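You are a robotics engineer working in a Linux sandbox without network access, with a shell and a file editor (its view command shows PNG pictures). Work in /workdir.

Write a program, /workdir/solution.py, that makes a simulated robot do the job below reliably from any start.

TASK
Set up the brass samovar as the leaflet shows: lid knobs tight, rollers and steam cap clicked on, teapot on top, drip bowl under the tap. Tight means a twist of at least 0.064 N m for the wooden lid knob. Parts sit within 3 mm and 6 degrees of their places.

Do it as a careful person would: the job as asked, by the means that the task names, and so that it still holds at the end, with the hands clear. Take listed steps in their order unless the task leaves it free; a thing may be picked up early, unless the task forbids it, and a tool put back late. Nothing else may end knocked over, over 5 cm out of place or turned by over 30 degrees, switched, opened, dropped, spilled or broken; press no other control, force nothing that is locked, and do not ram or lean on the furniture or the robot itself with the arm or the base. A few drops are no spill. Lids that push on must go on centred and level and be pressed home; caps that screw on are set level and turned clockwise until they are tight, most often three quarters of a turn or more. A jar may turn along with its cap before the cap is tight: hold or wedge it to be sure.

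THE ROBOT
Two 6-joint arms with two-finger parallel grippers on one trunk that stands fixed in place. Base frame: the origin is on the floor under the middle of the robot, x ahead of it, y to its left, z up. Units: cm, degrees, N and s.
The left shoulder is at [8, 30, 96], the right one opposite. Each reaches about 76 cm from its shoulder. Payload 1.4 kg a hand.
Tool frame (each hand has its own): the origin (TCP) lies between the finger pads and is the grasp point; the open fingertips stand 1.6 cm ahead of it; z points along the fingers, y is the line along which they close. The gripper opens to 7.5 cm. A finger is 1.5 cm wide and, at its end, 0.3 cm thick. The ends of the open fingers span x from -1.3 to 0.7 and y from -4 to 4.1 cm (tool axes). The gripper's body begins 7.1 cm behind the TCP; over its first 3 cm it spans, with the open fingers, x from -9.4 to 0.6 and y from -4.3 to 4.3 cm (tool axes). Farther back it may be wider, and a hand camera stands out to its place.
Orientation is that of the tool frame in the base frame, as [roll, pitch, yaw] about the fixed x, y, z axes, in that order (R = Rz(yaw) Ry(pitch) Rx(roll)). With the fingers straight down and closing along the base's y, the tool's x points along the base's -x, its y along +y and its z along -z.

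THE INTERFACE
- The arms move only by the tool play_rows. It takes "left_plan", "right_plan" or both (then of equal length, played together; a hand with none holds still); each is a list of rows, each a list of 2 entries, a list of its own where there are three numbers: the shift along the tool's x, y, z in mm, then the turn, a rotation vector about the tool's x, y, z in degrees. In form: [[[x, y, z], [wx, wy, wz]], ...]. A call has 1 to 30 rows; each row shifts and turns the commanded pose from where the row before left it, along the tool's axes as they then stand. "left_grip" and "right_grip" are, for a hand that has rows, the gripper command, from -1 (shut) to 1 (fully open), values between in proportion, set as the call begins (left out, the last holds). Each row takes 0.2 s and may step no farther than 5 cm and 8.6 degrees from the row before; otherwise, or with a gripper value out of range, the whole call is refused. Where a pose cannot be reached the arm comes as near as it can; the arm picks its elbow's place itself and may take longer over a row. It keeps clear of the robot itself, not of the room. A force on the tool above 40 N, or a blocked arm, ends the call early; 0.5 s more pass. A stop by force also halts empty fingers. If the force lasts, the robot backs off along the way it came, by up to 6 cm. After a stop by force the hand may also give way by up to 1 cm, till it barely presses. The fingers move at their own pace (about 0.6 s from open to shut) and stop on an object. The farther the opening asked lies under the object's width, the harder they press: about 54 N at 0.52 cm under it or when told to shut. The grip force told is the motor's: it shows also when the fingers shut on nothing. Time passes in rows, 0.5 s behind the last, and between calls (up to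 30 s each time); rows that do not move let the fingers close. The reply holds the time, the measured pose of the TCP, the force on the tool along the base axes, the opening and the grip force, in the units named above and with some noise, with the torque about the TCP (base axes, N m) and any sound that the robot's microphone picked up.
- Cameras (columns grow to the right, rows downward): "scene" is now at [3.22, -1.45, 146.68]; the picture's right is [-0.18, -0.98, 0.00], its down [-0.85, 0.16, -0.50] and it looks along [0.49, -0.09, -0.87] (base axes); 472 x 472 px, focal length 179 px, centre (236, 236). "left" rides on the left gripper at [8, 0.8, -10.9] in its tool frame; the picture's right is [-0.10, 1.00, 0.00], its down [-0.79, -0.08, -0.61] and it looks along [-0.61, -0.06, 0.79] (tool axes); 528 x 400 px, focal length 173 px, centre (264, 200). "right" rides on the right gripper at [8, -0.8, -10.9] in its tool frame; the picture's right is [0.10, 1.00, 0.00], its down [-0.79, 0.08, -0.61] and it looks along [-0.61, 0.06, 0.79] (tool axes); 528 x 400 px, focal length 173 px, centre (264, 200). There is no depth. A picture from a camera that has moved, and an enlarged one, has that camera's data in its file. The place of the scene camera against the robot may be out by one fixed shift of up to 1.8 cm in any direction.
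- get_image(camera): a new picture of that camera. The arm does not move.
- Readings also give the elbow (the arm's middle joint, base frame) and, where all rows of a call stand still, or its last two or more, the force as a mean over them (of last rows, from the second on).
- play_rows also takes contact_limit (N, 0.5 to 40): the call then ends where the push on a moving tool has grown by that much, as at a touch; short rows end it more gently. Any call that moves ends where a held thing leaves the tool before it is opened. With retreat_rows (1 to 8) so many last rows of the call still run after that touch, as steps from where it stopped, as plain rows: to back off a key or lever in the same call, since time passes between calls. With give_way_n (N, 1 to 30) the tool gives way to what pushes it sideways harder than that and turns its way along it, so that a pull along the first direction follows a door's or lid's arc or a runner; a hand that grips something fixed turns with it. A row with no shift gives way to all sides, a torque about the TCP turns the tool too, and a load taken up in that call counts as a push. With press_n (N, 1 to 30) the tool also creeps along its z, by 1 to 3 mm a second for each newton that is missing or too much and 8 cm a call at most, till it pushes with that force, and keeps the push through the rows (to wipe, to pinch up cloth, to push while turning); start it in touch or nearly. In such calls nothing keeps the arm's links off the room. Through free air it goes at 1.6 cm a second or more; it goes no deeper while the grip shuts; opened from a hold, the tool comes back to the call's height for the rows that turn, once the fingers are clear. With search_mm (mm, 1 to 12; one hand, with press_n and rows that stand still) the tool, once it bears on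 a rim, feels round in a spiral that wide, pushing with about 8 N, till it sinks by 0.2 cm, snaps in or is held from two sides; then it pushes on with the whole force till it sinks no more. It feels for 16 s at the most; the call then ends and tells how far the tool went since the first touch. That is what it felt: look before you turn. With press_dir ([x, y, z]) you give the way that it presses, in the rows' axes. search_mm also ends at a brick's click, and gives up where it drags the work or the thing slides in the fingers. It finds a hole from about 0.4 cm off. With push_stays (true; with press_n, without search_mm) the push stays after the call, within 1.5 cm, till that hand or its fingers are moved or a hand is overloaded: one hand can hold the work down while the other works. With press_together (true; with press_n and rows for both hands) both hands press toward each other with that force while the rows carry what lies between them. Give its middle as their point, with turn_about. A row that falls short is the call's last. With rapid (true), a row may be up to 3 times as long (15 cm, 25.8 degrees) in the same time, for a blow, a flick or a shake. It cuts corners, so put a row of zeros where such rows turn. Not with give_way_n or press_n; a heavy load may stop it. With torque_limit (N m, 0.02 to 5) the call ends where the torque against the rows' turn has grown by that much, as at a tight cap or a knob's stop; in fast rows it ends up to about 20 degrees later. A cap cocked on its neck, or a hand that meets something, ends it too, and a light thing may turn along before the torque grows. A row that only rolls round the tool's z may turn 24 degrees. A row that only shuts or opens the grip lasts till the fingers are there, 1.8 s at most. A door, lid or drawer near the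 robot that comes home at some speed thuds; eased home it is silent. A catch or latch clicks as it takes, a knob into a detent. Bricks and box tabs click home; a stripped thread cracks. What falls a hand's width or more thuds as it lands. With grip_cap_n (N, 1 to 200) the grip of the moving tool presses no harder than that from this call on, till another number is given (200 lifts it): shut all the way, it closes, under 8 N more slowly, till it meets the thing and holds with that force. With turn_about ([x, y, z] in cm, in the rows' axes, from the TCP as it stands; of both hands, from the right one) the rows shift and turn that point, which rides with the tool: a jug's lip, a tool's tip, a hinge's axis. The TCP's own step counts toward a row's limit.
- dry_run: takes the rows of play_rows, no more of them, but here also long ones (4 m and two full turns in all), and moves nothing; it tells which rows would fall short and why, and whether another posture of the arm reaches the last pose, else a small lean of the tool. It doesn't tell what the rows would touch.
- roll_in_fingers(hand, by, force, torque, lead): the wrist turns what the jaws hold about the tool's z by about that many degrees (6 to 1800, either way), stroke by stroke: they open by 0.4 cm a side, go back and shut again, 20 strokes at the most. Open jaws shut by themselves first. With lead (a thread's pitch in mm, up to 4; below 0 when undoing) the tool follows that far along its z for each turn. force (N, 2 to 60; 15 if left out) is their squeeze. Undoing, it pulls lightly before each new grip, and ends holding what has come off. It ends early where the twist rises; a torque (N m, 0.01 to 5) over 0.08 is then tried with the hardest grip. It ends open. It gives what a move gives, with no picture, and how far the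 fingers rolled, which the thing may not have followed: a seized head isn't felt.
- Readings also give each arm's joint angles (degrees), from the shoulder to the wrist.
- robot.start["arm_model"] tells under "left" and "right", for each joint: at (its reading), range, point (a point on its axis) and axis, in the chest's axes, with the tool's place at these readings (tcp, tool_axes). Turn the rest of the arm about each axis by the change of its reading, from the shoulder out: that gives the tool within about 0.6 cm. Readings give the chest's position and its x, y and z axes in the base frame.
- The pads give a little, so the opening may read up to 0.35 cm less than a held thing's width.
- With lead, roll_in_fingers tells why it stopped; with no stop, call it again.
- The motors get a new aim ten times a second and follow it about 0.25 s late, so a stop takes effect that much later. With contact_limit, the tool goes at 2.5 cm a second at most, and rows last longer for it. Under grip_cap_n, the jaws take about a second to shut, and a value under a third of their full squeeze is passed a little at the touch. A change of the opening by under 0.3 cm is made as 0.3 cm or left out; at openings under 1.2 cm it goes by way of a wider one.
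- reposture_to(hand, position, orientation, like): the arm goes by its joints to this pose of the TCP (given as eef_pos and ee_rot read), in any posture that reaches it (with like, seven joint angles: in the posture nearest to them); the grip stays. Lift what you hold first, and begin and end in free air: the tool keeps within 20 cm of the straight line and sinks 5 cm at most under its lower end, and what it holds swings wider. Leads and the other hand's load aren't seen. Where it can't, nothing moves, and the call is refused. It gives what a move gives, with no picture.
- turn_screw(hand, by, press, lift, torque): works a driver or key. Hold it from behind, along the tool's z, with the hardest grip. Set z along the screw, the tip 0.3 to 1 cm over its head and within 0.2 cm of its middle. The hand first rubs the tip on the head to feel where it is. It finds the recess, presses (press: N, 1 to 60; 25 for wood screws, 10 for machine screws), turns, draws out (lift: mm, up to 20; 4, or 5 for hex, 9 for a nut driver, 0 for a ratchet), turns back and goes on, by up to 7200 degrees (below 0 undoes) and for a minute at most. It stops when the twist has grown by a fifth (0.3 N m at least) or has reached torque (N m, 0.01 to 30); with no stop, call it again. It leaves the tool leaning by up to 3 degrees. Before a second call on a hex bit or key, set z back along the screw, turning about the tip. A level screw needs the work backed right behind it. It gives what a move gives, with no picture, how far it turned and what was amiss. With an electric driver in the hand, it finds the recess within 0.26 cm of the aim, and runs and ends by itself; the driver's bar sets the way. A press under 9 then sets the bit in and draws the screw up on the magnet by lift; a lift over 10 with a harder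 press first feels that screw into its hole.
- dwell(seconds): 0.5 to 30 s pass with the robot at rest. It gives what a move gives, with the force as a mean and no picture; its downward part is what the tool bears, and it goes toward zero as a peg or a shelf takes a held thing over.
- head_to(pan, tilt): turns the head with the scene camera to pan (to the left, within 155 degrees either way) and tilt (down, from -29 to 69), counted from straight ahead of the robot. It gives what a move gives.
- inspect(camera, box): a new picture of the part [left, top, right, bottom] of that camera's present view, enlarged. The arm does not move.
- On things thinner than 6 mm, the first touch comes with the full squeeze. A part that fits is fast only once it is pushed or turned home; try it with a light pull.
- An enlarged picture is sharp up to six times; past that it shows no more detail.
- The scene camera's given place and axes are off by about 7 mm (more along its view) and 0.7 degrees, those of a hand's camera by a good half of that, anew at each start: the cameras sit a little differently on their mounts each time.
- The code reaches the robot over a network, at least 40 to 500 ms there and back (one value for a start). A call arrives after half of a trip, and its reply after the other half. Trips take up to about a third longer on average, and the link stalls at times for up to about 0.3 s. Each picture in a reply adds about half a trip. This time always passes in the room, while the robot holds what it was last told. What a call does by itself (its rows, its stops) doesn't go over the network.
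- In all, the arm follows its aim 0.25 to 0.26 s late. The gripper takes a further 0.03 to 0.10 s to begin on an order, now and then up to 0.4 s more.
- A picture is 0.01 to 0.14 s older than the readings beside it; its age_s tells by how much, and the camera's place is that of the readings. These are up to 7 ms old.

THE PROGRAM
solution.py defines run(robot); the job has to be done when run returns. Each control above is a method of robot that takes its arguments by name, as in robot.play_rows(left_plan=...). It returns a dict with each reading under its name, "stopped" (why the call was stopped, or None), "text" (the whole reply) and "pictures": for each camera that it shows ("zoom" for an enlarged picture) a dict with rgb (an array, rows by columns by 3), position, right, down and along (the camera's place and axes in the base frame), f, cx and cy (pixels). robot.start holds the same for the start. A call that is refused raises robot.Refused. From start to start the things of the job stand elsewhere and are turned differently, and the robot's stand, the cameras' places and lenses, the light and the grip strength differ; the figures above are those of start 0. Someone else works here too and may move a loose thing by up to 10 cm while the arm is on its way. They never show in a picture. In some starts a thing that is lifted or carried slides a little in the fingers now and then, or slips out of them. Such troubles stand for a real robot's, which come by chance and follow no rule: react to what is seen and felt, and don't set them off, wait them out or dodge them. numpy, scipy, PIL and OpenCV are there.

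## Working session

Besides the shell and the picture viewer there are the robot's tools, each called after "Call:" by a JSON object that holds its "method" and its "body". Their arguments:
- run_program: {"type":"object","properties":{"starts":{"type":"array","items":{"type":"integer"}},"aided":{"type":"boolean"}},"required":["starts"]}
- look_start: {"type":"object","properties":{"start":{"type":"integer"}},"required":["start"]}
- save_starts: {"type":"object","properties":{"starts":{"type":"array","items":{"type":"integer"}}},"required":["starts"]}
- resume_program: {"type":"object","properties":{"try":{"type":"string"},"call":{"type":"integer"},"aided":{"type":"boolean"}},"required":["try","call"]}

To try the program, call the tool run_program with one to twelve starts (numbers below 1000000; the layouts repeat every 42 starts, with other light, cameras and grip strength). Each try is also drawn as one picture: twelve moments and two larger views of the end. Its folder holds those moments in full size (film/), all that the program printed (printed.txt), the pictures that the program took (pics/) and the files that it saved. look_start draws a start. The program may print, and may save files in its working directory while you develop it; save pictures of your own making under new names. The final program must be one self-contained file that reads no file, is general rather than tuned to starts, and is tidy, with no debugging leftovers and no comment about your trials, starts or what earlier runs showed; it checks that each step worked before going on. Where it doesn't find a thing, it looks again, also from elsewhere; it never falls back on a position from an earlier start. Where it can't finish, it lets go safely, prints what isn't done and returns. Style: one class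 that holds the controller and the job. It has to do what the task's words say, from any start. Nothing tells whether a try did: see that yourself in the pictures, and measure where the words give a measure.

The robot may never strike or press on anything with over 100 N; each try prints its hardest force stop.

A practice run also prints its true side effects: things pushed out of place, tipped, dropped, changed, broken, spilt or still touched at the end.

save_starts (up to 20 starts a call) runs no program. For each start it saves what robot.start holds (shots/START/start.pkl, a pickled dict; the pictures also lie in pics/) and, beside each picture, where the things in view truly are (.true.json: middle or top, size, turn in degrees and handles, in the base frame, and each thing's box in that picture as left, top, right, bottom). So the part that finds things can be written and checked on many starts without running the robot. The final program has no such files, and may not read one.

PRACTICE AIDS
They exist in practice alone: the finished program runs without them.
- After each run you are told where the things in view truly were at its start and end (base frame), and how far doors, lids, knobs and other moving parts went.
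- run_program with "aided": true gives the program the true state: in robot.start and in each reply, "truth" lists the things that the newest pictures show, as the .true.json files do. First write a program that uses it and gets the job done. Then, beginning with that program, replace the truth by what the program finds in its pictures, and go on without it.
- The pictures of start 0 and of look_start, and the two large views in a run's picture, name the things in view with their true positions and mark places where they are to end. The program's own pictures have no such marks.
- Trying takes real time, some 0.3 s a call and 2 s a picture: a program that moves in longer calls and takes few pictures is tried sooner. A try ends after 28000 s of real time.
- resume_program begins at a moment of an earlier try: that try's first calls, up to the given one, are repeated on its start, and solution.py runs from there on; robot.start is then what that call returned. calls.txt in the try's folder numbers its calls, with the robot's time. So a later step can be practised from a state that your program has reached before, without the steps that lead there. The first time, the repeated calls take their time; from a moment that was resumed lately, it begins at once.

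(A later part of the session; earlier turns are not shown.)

Call:
{"method": "run_program", "body": {"starts": [1,3,11,0,5,4,18,2], "aided": true}}

```text
start 1: the program ran to its end; ended at 4000 s after 2028 calls; force stops 0; side effects: none; picture: runs/041_start1/film.png
truly, at the start (base frame, cm): brass charcoal samovar middle [51.8, -13.5, 84.3], turned -85.0 degrees; brass ring lid middle [49.2, 8.1, 76.2], turned 19.0 degrees; brass tap key middle [41.3, 30.1, 77.0], turned 11.0 degrees; flue cap middle [56.0, -30.3, 76.2], turned -52.0 degrees; brass crown middle [43.5, -38.9, 78.0], turned 180.0 degrees; little blue teapot middle [49.2, -53.7, 78.5], turned -7.0 degrees; little teapot lid middle [35.7, -15.2, 75.4], turned -11.0 degrees; brass drip bowl middle [57.1, -43.6, 76.5], turned -16.0 degrees; wooden lid knob middle [51.3, 31.6, 75.2], turned 145.0 degrees; wooden handle roller middle [43.0, 19.6, 75.8], turned 89.0 degrees; wooden lid knob middle [46.8, 26.8, 76.2], turned -56.0 degrees; wooden handle roller middle [52.8, 19.5, 75.8], turned 89.0 degrees; small steam cap middle [50.3, -28.7, 75.7], turned 180.0 degrees; striped cutting board middle [47.8, 14.3, 75.3], turned -1.0 degrees; dark green enamel board middle [48.5, -40.5, 74.5], turned 180.0 degrees
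truly, at the end (base frame, cm): brass charcoal samovar middle [51.8, -13.1, 84.3], turned -86.0 degrees; brass ring lid middle [55.3, -12.9, 91.8], turned -84.0 degrees; brass tap key middle [45.5, -13.5, 84.6], turned 94.0 degrees; flue cap middle [55.3, -12.9, 95.2], turned -1.0 degrees; brass crown middle [55.3, -13.0, 94.7], turned 179.0 degrees; little blue teapot middle [55.3, -13.1, 100.5], turned -86.0 degrees; little teapot lid middle [55.3, -13.0, 104.5], turned -86.0 degrees; brass drip bowl middle [42.3, -13.7, 75.5], turned -104.0 degrees; wooden lid knob middle [55.8, -17.5, 92.9], turned -160.0 degrees; wooden handle roller middle [54.6, -3.5, 89.0], turned 94.0 degrees; wooden lid knob middle [54.8, -8.4, 92.9], turned -37.0 degrees; wooden handle roller middle [55.9, -22.3, 89.0], turned -86.0 degrees; small steam cap middle [50.7, -13.4, 92.5], turned -145.0 degrees
truly, parts that move: noodle machine crank turns from 0 (shut) to 360 (open) degrees: 0 at the start, 0 to 0 on the way, 0 at the end
calls 2028 t 4000 real 5663 troubles 6 | The samovar is set up.

start 3: the program ran to its end; ended at 2606 s after 1243 calls; force stops 0; side effects: none; picture: runs/041_start3/film.png
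truly, at the start (base frame, cm): brass charcoal samovar middle [38.4, 0.5, 84.3], turned -91.0 degrees; brass ring lid middle [35.0, 23.3, 76.2], turned 20.0 degrees; brass tap key middle [24.0, 46.4, 77.0], turned 18.0 degrees; flue cap middle [38.4, -18.7, 76.2], turned -179.0 degrees; brass crown middle [27.8, -24.0, 78.0], turned -179.0 degrees; little blue teapot middle [29.5, -41.3, 78.2], turned 157.0 degrees; little teapot lid middle [24.2, -16.4, 76.4], turned -173.0 degrees; brass drip bowl middle [37.1, -25.3, 76.5], turned -87.0 degrees; wooden lid knob middle [31.4, 41.7, 76.2], turned -123.0 degrees; wooden handle roller middle [28.7, 34.7, 75.8], turned 90.0 degrees; wooden lid knob middle [36.3, 47.8, 75.2], turned -71.0 degrees; wooden handle roller middle [38.5, 34.7, 75.8], turned 90.0 degrees; small steam cap middle [36.9, -14.0, 75.7], turned -53.0 degrees; dark green enamel board middle [32.8, -25.5, 74.5], turned -179.0 degrees; striped cutting board middle [33.5, 29.5, 75.3], turned 0.0 degrees
truly, at the end (base frame, cm): brass charcoal samovar middle [38.2, 0.5, 84.3], turned -92.0 degrees; brass ring lid middle [41.7, 0.3, 91.8], turned -94.0 degrees; brass tap key middle [31.9, 0.7, 84.6], turned -93.0 degrees; brass crown middle [41.7, 0.3, 94.7], turned 103.0 degrees; little blue teapot middle [41.8, 0.3, 100.5], turned -92.0 degrees; little teapot lid middle [41.8, 0.3, 104.5], turned -104.0 degrees; brass drip bowl middle [28.9, 1.0, 75.5], turned 84.0 degrees; wooden lid knob middle [41.4, -4.3, 92.9], turned 52.0 degrees; wooden handle roller middle [41.3, -9.0, 89.0], turned -92.0 degrees; wooden lid knob middle [42.0, 4.9, 92.9], turned -113.0 degrees; wooden handle roller middle [42.0, 9.8, 89.0], turned 87.0 degrees; small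 steam cap middle [37.1, 0.6, 92.5], turned 169.0 degrees; striped cutting board middle [33.5, 29.5, 75.3], turned 0.0 degrees
truly, parts that move: noodle machine crank turns from 0 (shut) to 360 (open) degrees: 0 at the start, 0 to 0 on the way, 0 at the end
calls 1243 t 2606 real 3656 troubles 4 | The samovar is set up.

start 11: the program ran to its end; ended at 3144 s after 1783 calls; force stops 0; side effects: none; picture: runs/041_start11/film.png
truly, at the start (base frame, cm): brass charcoal samovar middle [59.3, -2.9, 84.3], turned -87.0 degrees; brass ring lid middle [55.0, 18.3, 76.2], turned 20.0 degrees; brass tap key middle [41.5, 39.9, 74.7], turned 96.0 degrees; flue cap middle [59.3, -23.9, 76.2], turned 180.0 degrees; brass crown middle [47.9, -33.3, 78.0], turned 70.0 degrees; little blue teapot middle [53.6, -48.0, 77.9], turned 3.0 degrees; little teapot lid middle [42.7, -6.2, 75.4], turned 48.0 degrees; brass drip bowl middle [59.3, -31.7, 76.5], turned 180.0 degrees; wooden lid knob middle [39.2, 42.4, 75.2], turned -141.0 degrees; wooden handle roller middle [48.7, 29.7, 75.8], turned 90.0 degrees; wooden lid knob middle [65.1, 34.3, 75.1], turned -90.0 degrees; wooden handle roller middle [58.5, 29.7, 75.8], turned 90.0 degrees; striped cutting board middle [53.5, 24.5, 75.3], turned 0.0 degrees; dark green enamel board middle [53.5, -30.5, 74.5], turned 180.0 degrees
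truly, at the end (base frame, cm): brass charcoal samovar middle [59.6, -3.1, 84.3], turned -85.0 degrees; brass ring lid middle [63.1, -2.8, 91.8], turned -87.0 degrees; brass tap key middle [53.2, -3.6, 84.6], turned -85.0 degrees; brass crown middle [63.0, -2.8, 94.7], turned -177.0 degrees; little blue teapot middle [63.1, -2.8, 100.5], turned -85.0 degrees; little teapot lid middle [63.2, -2.7, 104.5], turned 101.0 degrees; brass drip bowl middle [50.1, -3.8, 75.5], turned 66.0 degrees; wooden lid knob middle [62.8, 1.8, 92.9], turned 97.0 degrees; wooden handle roller middle [62.2, 6.6, 89.0], turned 95.0 degrees; wooden lid knob middle [63.3, -7.4, 92.9], turned -44.0 degrees; wooden handle roller middle [63.8, -12.1, 89.0], turned 96.0 degrees; small steam cap middle [58.5, -3.0, 92.5], turned 163.0 degrees
truly, parts that move: noodle machine crank turns from 0 (shut) to 360 (open) degrees: 0 at the start, 0 to 0 on the way, 0 at the end
calls 1783 t 3144 real 4511 troubles 7 | The samovar is set up.

start 0: the program ran to its end; ended at 2238 s after 1205 calls; force stops 0; side effects: none; picture: runs/041_start0/film.png
truly, at the start (base frame, cm): brass charcoal samovar middle [53.0, -8.0, 84.3], turned -90.0 degrees; brass ring lid middle [50.0, 13.3, 76.2], turned 20.0 degrees; brass tap key middle [62.8, 25.3, 77.0], turned -145.0 degrees; flue cap middle [53.9, -28.4, 76.2], turned 178.0 degrees; brass crown middle [42.7, -30.0, 78.0], turned 178.0 degrees; little blue teapot middle [46.1, -52.2, 77.5], turned -25.0 degrees; little teapot lid middle [37.2, -19.4, 75.9], turned -63.0 degrees; brass drip bowl middle [53.6, -36.2, 76.5], turned 178.0 degrees; wooden lid knob middle [54.7, 30.2, 76.2], turned 116.0 degrees; wooden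 handle roller middle [43.7, 24.7, 75.8], turned 90.0 degrees; wooden lid knob middle [35.8, 32.0, 75.2], turned -167.0 degrees; wooden handle roller middle [53.5, 24.7, 75.8], turned 90.0 degrees; small steam cap middle [50.0, -23.1, 75.7], turned 178.0 degrees; striped cutting board middle [48.5, 19.5, 75.3], turned 0.0 degrees; dark green enamel board middle [47.9, -34.8, 74.5], turned 178.0 degrees
truly, at the end (base frame, cm): brass charcoal samovar middle [52.8, -8.0, 84.3], turned -88.0 degrees; brass ring lid middle [56.2, -7.9, 91.8], turned -89.0 degrees; brass tap key middle [46.5, -8.3, 84.6], turned -88.0 degrees; brass crown middle [56.2, -7.8, 94.7], turned -148.0 degrees; little blue teapot middle [56.3, -7.8, 100.5], turned -87.0 degrees; little teapot lid middle [56.3, -7.8, 104.5], turned -149.0 degrees; brass drip bowl middle [43.5, -8.3, 75.5], turned 54.0 degrees; wooden lid knob middle [56.3, -12.5, 92.9], turned 100.0 degrees; wooden handle roller middle [55.9, 1.5, 89.0], turned 92.0 degrees; wooden lid knob middle [56.1, -3.3, 92.9], turned -175.0 degrees; wooden handle roller middle [56.6, -17.2, 89.0], turned -88.0 degrees; small steam cap middle [51.6, -8.0, 92.5], turned 113.0 degrees
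truly, parts that move: noodle machine crank turns from 0 (shut) to 360 (open) degrees: 0 at the start, 0 to 0 on the way, 0 at the end
calls 1205 t 2237 real 3217 troubles 0 | The samovar is set up.

start 5: the program ran to its end; ended at 2218 s after 1278 calls; force stops 0; side effects: none; picture: runs/041_start5/film.png
truly, at the start (base frame, cm): brass charcoal samovar middle [51.0, -7.4, 84.3], turned -87.0 degrees; brass ring lid middle [50.0, 13.3, 76.2], turned 20.0 degrees; brass tap key middle [47.2, 39.1, 77.0], turned 113.0 degrees; flue cap middle [46.7, -23.1, 76.2], turned -97.0 degrees; brass crown middle [42.7, -41.3, 78.0], turned -63.0 degrees; little blue teapot middle [47.8, -54.1, 77.5], turned -9.0 degrees; little teapot lid middle [39.7, -25.9, 76.4], turned 176.0 degrees; brass drip bowl middle [54.3, -36.7, 76.5], turned 180.0 degrees; wooden lid knob middle [36.0, 31.1, 75.2], turned 170.0 degrees; wooden handle roller middle [43.7, 24.7, 75.8], turned 90.0 degrees; wooden lid knob middle [60.5, 38.1, 75.2], turned 116.0 degrees; wooden handle roller middle [53.5, 24.7, 75.8], turned 90.0 degrees; small steam cap middle [54.8, -22.7, 75.7], turned 69.0 degrees; striped cutting board middle [48.5, 19.5, 75.3], turned 0.0 degrees; dark green enamel board middle [48.5, -35.5, 74.5], turned 180.0 degrees
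truly, at the end (base frame, cm): brass charcoal samovar middle [50.7, -7.4, 84.3], turned -86.0 degrees; brass ring lid middle [54.2, -7.1, 91.8], turned -87.0 degrees; brass tap key middle [44.3, -7.9, 84.6], turned 94.0 degrees; brass crown middle [54.2, -7.1, 94.7], turned -25.0 degrees; little blue teapot middle [54.2, -7.1, 100.5], turned -85.0 degrees; little teapot lid middle [54.3, -7.1, 104.5], turned -106.0 degrees; brass drip bowl middle [41.2, -8.0, 75.5], turned 46.0 degrees; wooden lid knob middle [53.9, -2.5, 92.9], turned -168.0 degrees; wooden handle roller middle [53.4, 2.2, 89.0], turned 94.0 degrees; wooden lid knob middle [54.4, -11.7, 92.9], turned 103.0 degrees; wooden handle roller middle [54.7, -16.5, 89.0], turned 94.0 degrees
truly, parts that move: noodle machine crank turns from 0 (shut) to 360 (open) degrees: 0 at the start, 0 to 0 on the way, 0 at the end
calls 1278 t 2218 real 3335 troubles 0 | The samovar is set up.

start 4: the program ran to its end; ended at 2217 s after 1141 calls; force stops 0; side effects: none; picture: runs/041_start4/film.png
truly, at the start (base frame, cm): brass charcoal samovar middle [41.2, -12.3, 84.3], turned -91.0 degrees; brass ring lid middle [40.0, 8.3, 76.2], turned 20.0 degrees; brass tap key middle [48.0, 33.7, 77.0], turned -170.0 degrees; flue cap middle [45.7, -28.1, 76.2], turned -137.0 degrees; brass crown middle [35.2, -39.7, 78.0], turned -79.0 degrees; little blue teapot middle [39.0, -58.2, 77.5], turned -1.0 degrees; little teapot lid middle [50.2, -46.2, 75.9], turned -179.0 degrees; brass drip bowl middle [47.2, -36.9, 76.5], turned -117.0 degrees; wooden lid knob middle [30.1, 33.2, 75.0], turned 58.0 degrees; wooden handle roller middle [33.7, 19.7, 75.8], turned 90.0 degrees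; wooden lid knob middle [50.2, 28.2, 75.0], turned 96.0 degrees; wooden handle roller middle [43.5, 19.7, 75.8], turned 90.0 degrees; small steam cap middle [40.3, -28.7, 75.7], turned 180.0 degrees; dark green enamel board middle [38.5, -40.5, 74.5], turned 180.0 degrees; striped cutting board middle [38.5, 14.5, 75.3], turned 0.0 degrees; samovar leaflet middle [69.2, 21.1, 87.3], turned -97.0 degrees
truly, at the end (base frame, cm): brass charcoal samovar middle [41.5, -12.2, 84.3], turned -93.0 degrees; brass ring lid middle [44.9, -12.5, 91.8], turned -94.0 degrees; brass tap key middle [35.1, -11.8, 84.6], turned -92.0 degrees; flue cap middle [44.8, -12.3, 95.2], turned 159.0 degrees; brass crown middle [44.9, -12.4, 94.7], turned -98.0 degrees; little blue teapot middle [44.9, -12.4, 100.5], turned -94.0 degrees; little teapot lid middle [45.0, -12.4, 104.5], turned -155.0 degrees; brass drip bowl middle [32.0, -11.5, 75.5], turned 135.0 degrees; wooden lid knob middle [45.2, -7.9, 92.9], turned -10.0 degrees; wooden handle roller middle [44.3, -21.8, 89.0], turned 87.0 degrees; wooden lid knob middle [44.6, -17.0, 92.9], turned -148.0 degrees; wooden handle roller middle [45.4, -3.0, 89.0], turned 86.0 degrees; small steam cap middle [40.3, -12.2, 92.5], turned -131.0 degrees; dark green enamel board middle [38.5, -40.5, 74.5], turned 180.0 degrees
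truly, parts that move: noodle machine crank turns from 0 (shut) to 360 (open) degrees: 0 at the start, 0 to 0 on the way, 0 at the end
calls 1141 t 2216 real 3220 troubles 1 | The samovar is set up.

start 18: the program ran to its end; ended at 2484 s after 1385 calls; force stops 1, the hardest at 40 N; side effects: none; picture: runs/041_start18/film.png
truly, at the start (base frame, cm): brass charcoal samovar middle [49.9, -2.9, 84.3], turned -89.0 degrees; brass ring lid middle [45.0, 18.3, 76.2], turned 20.0 degrees; brass tap key middle [30.5, 38.2, 74.7], turned -132.0 degrees; flue cap middle [49.8, -23.1, 76.2], turned 178.0 degrees; brass crown middle [38.8, -27.7, 78.0], turned 178.0 degrees; little blue teapot middle [43.8, -47.8, 77.5], turned 152.0 degrees; little teapot lid middle [33.5, -12.0, 75.4], turned 106.0 degrees; brass drip bowl middle [49.4, -30.9, 76.5], turned 178.0 degrees; wooden lid knob middle [58.3, 34.7, 75.2], turned 92.0 degrees; wooden handle roller middle [38.7, 29.7, 75.8], turned 90.0 degrees; wooden lid knob middle [55.3, 34.8, 75.0], turned 78.0 degrees; wooden handle roller middle [48.5, 29.7, 75.8], turned 90.0 degrees; small steam cap middle [46.0, -17.8, 75.7], turned 178.0 degrees; striped cutting board middle [43.5, 24.5, 75.3], turned 0.0 degrees; dark green enamel board middle [43.7, -29.5, 74.5], turned 178.0 degrees
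truly, at the end (base frame, cm): brass charcoal samovar middle [50.5, -2.5, 84.3], turned -97.0 degrees; brass ring lid middle [54.0, -3.0, 91.8], turned -97.0 degrees; brass tap key middle [44.2, -1.8, 84.6], turned 83.0 degrees; brass crown middle [54.0, -3.0, 94.7], turned -147.0 degrees; little blue teapot middle [54.1, -3.1, 100.5], turned -97.0 degrees; little teapot lid middle [54.2, -3.0, 104.5], turned 168.0 degrees; brass drip bowl middle [41.0, -1.4, 75.5], turned 52.0 degrees; wooden lid knob middle [54.5, 1.6, 92.9], turned 44.0 degrees; wooden handle roller middle [52.8, -12.3, 89.0], turned -97.0 degrees; wooden lid knob middle [53.4, -7.5, 92.9], turned 14.0 degrees; wooden handle roller middle [55.1, 6.4, 89.0], turned 83.0 degrees; small steam cap middle [49.4, -2.4, 92.5], turned -142.0 degrees
truly, parts that move: noodle machine crank turns from 0 (shut) to 360 (open) degrees: 0 at the start, 0 to 0 on the way, 0 at the end
calls 1385 t 2484 real 3547 troubles 4 | The samovar is set up.

start 2: the program ran to its end; ended at 2491 s after 1466 calls; force stops 0; side effects: none; picture: runs/041_start2/film.png
truly, at the start (base frame, cm): brass charcoal samovar middle [52.3, -9.5, 84.3], turned -93.0 degrees; brass ring lid middle [49.5, 12.5, 76.2], turned 22.0 degrees; brass tap key middle [45.8, 33.5, 77.0], turned -101.0 degrees; flue cap middle [54.3, -28.9, 76.2], turned 180.0 degrees; brass crown middle [44.4, -31.8, 78.0], turned -64.0 degrees; little blue teapot middle [48.9, -51.2, 78.2], turned 120.0 degrees; little teapot lid middle [36.7, -16.8, 75.4], turned -33.0 degrees; brass drip bowl middle [54.3, -36.7, 76.5], turned 180.0 degrees; wooden lid knob middle [36.1, 29.0, 75.2], turned 108.0 degrees; wooden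 handle roller middle [42.8, 23.7, 75.8], turned 92.0 degrees; wooden lid knob middle [56.5, 32.3, 76.2], turned 90.0 degrees; wooden handle roller middle [52.6, 24.0, 75.8], turned 92.0 degrees; small steam cap middle [48.9, -22.3, 75.7], turned -1.0 degrees; striped cutting board middle [47.8, 18.6, 75.3], turned 2.0 degrees; dark green enamel board middle [48.5, -35.5, 74.5], turned 180.0 degrees
truly, at the end (base frame, cm): brass charcoal samovar middle [51.8, -9.4, 84.3], turned -89.0 degrees; brass ring lid middle [55.2, -9.5, 91.8], turned -89.0 degrees; brass tap key middle [45.4, -9.6, 84.6], turned -90.0 degrees; brass crown middle [55.3, -9.5, 94.7], turned -10.0 degrees; little blue teapot middle [55.4, -9.5, 100.5], turned -90.0 degrees; little teapot lid middle [55.3, -9.4, 104.5], turned -94.0 degrees; brass drip bowl middle [42.3, -9.6, 75.5], turned 47.0 degrees; wooden lid knob middle [55.3, -14.1, 92.9], turned 134.0 degrees; wooden handle roller middle [55.4, -18.8, 89.0], turned -89.0 degrees; wooden lid knob middle [55.1, -4.9, 92.9], turned -29.0 degrees; wooden handle roller middle [55.1, 0.0, 89.0], turned 91.0 degrees; small steam cap middle [50.6, -9.6, 92.5], turned -85.0 degrees
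truly, parts that move: noodle machine crank turns from 0 (shut) to 360 (open) degrees: 0 at the start, 0 to 0 on the way, 0 at the end
calls 1466 t 2491 real 3636 troubles 4 | The samovar is set up.
```

```bash
cd /workdir && ls runs | tail -12 && wc -l src/*.py
```

```text
040_start19
040_start3
040_start6
040_start7
041_start0
041_start1
041_start11
041_start18
041_start2
041_start3
041_start4
041_start5
   121 src/a_geom.py
   133 src/b_shape.py
   174 src/c_parts.py
   306 src/d_fit.py
   170 src/e_arm.py
    64 src/f_head.py
   165 src/g_see.py
   184 src/h_move.py
   228 src/i_plan.py
   176 src/j_look.py
   521 src/k_job.py
  2242 total
```

```bash
cd /workdir && grep -H -i "Trouble" runs/041_start*/log.txt | cut -c1-260
```

```text
runs/041_start1/log.txt:Trouble 1181: the teapot does not go in.
runs/041_start1/log.txt:Trouble 1385: the teapot does not go in.
runs/041_start1/log.txt:Trouble 1535: the teapot does not sit right.
runs/041_start1/log.txt:Trouble 1719: the tap key does not sit right.
runs/041_start1/log.txt:Trouble 1820: the tap key does not sit right.
runs/041_start1/log.txt:Trouble 1917: the tap key does not sit right.
runs/041_start11/log.txt:Trouble 292: out of the left arm's reach.
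runs/041_start11/log.txt:Trouble 301: the ring lid lies badly in the fingers.
runs/041_start11/log.txt:Trouble 339: stopped in row 8 (right hand): the held thing left the tool; the commanded pose is now the measured one.
runs/041_start11/log.txt:Trouble 480: the left arm did not get there.
runs/041_start11/log.txt:Trouble 736: stopped in row 6 (right hand): the held thing left the tool; the commanded pose is now the measured one.
runs/041_start11/log.txt:Trouble 824: the fingers lost the right knob.
runs/041_start11/log.txt:Trouble 1436: stopped in row 8 (right hand): the held thing left the tool; the commanded pose is now the measured one.
runs/041_start18/log.txt:Trouble 212: the fingers missed the tap key.
runs/041_start18/log.txt:Trouble 226: the tap key is not where it seemed.
runs/041_start18/log.txt:Trouble 529: stopped in row 5 (left hand): the force on the tool passed its limit at 40 N (the readings are from after the stop); the commanded pose is now the measured one.
runs/041_start18/log.txt:Trouble 1168: stopped in row 8 (right hand): the held thing left the tool; the commanded pose is now the measured one.
runs/041_start2/log.txt:Trouble 517: stopped in row 5 (left hand): the held thing left the tool; the commanded pose is now the measured one.
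runs/041_start2/log.txt:Trouble 841: stopped in row 3 (right hand): the held thing left the tool; the commanded pose is now the measured one.
runs/041_start2/log.txt:Trouble 966: the steam cap is not where it seemed.
runs/041_start2/log.txt:Trouble 1362: the drip bowl does not sit right.
runs/041_start3/log.txt:Trouble 509: the lid knob lies badly in the fingers.
runs/041_start3/log.txt:Trouble 1094: no clear way for the left arm.
runs/041_start3/log.txt:Trouble 1160: the left arm did not get there.
runs/041_start3/log.txt:Trouble 1213: the left arm did not get there.
runs/041_start4/log.txt:Trouble 1114: the right arm did not get there.
```

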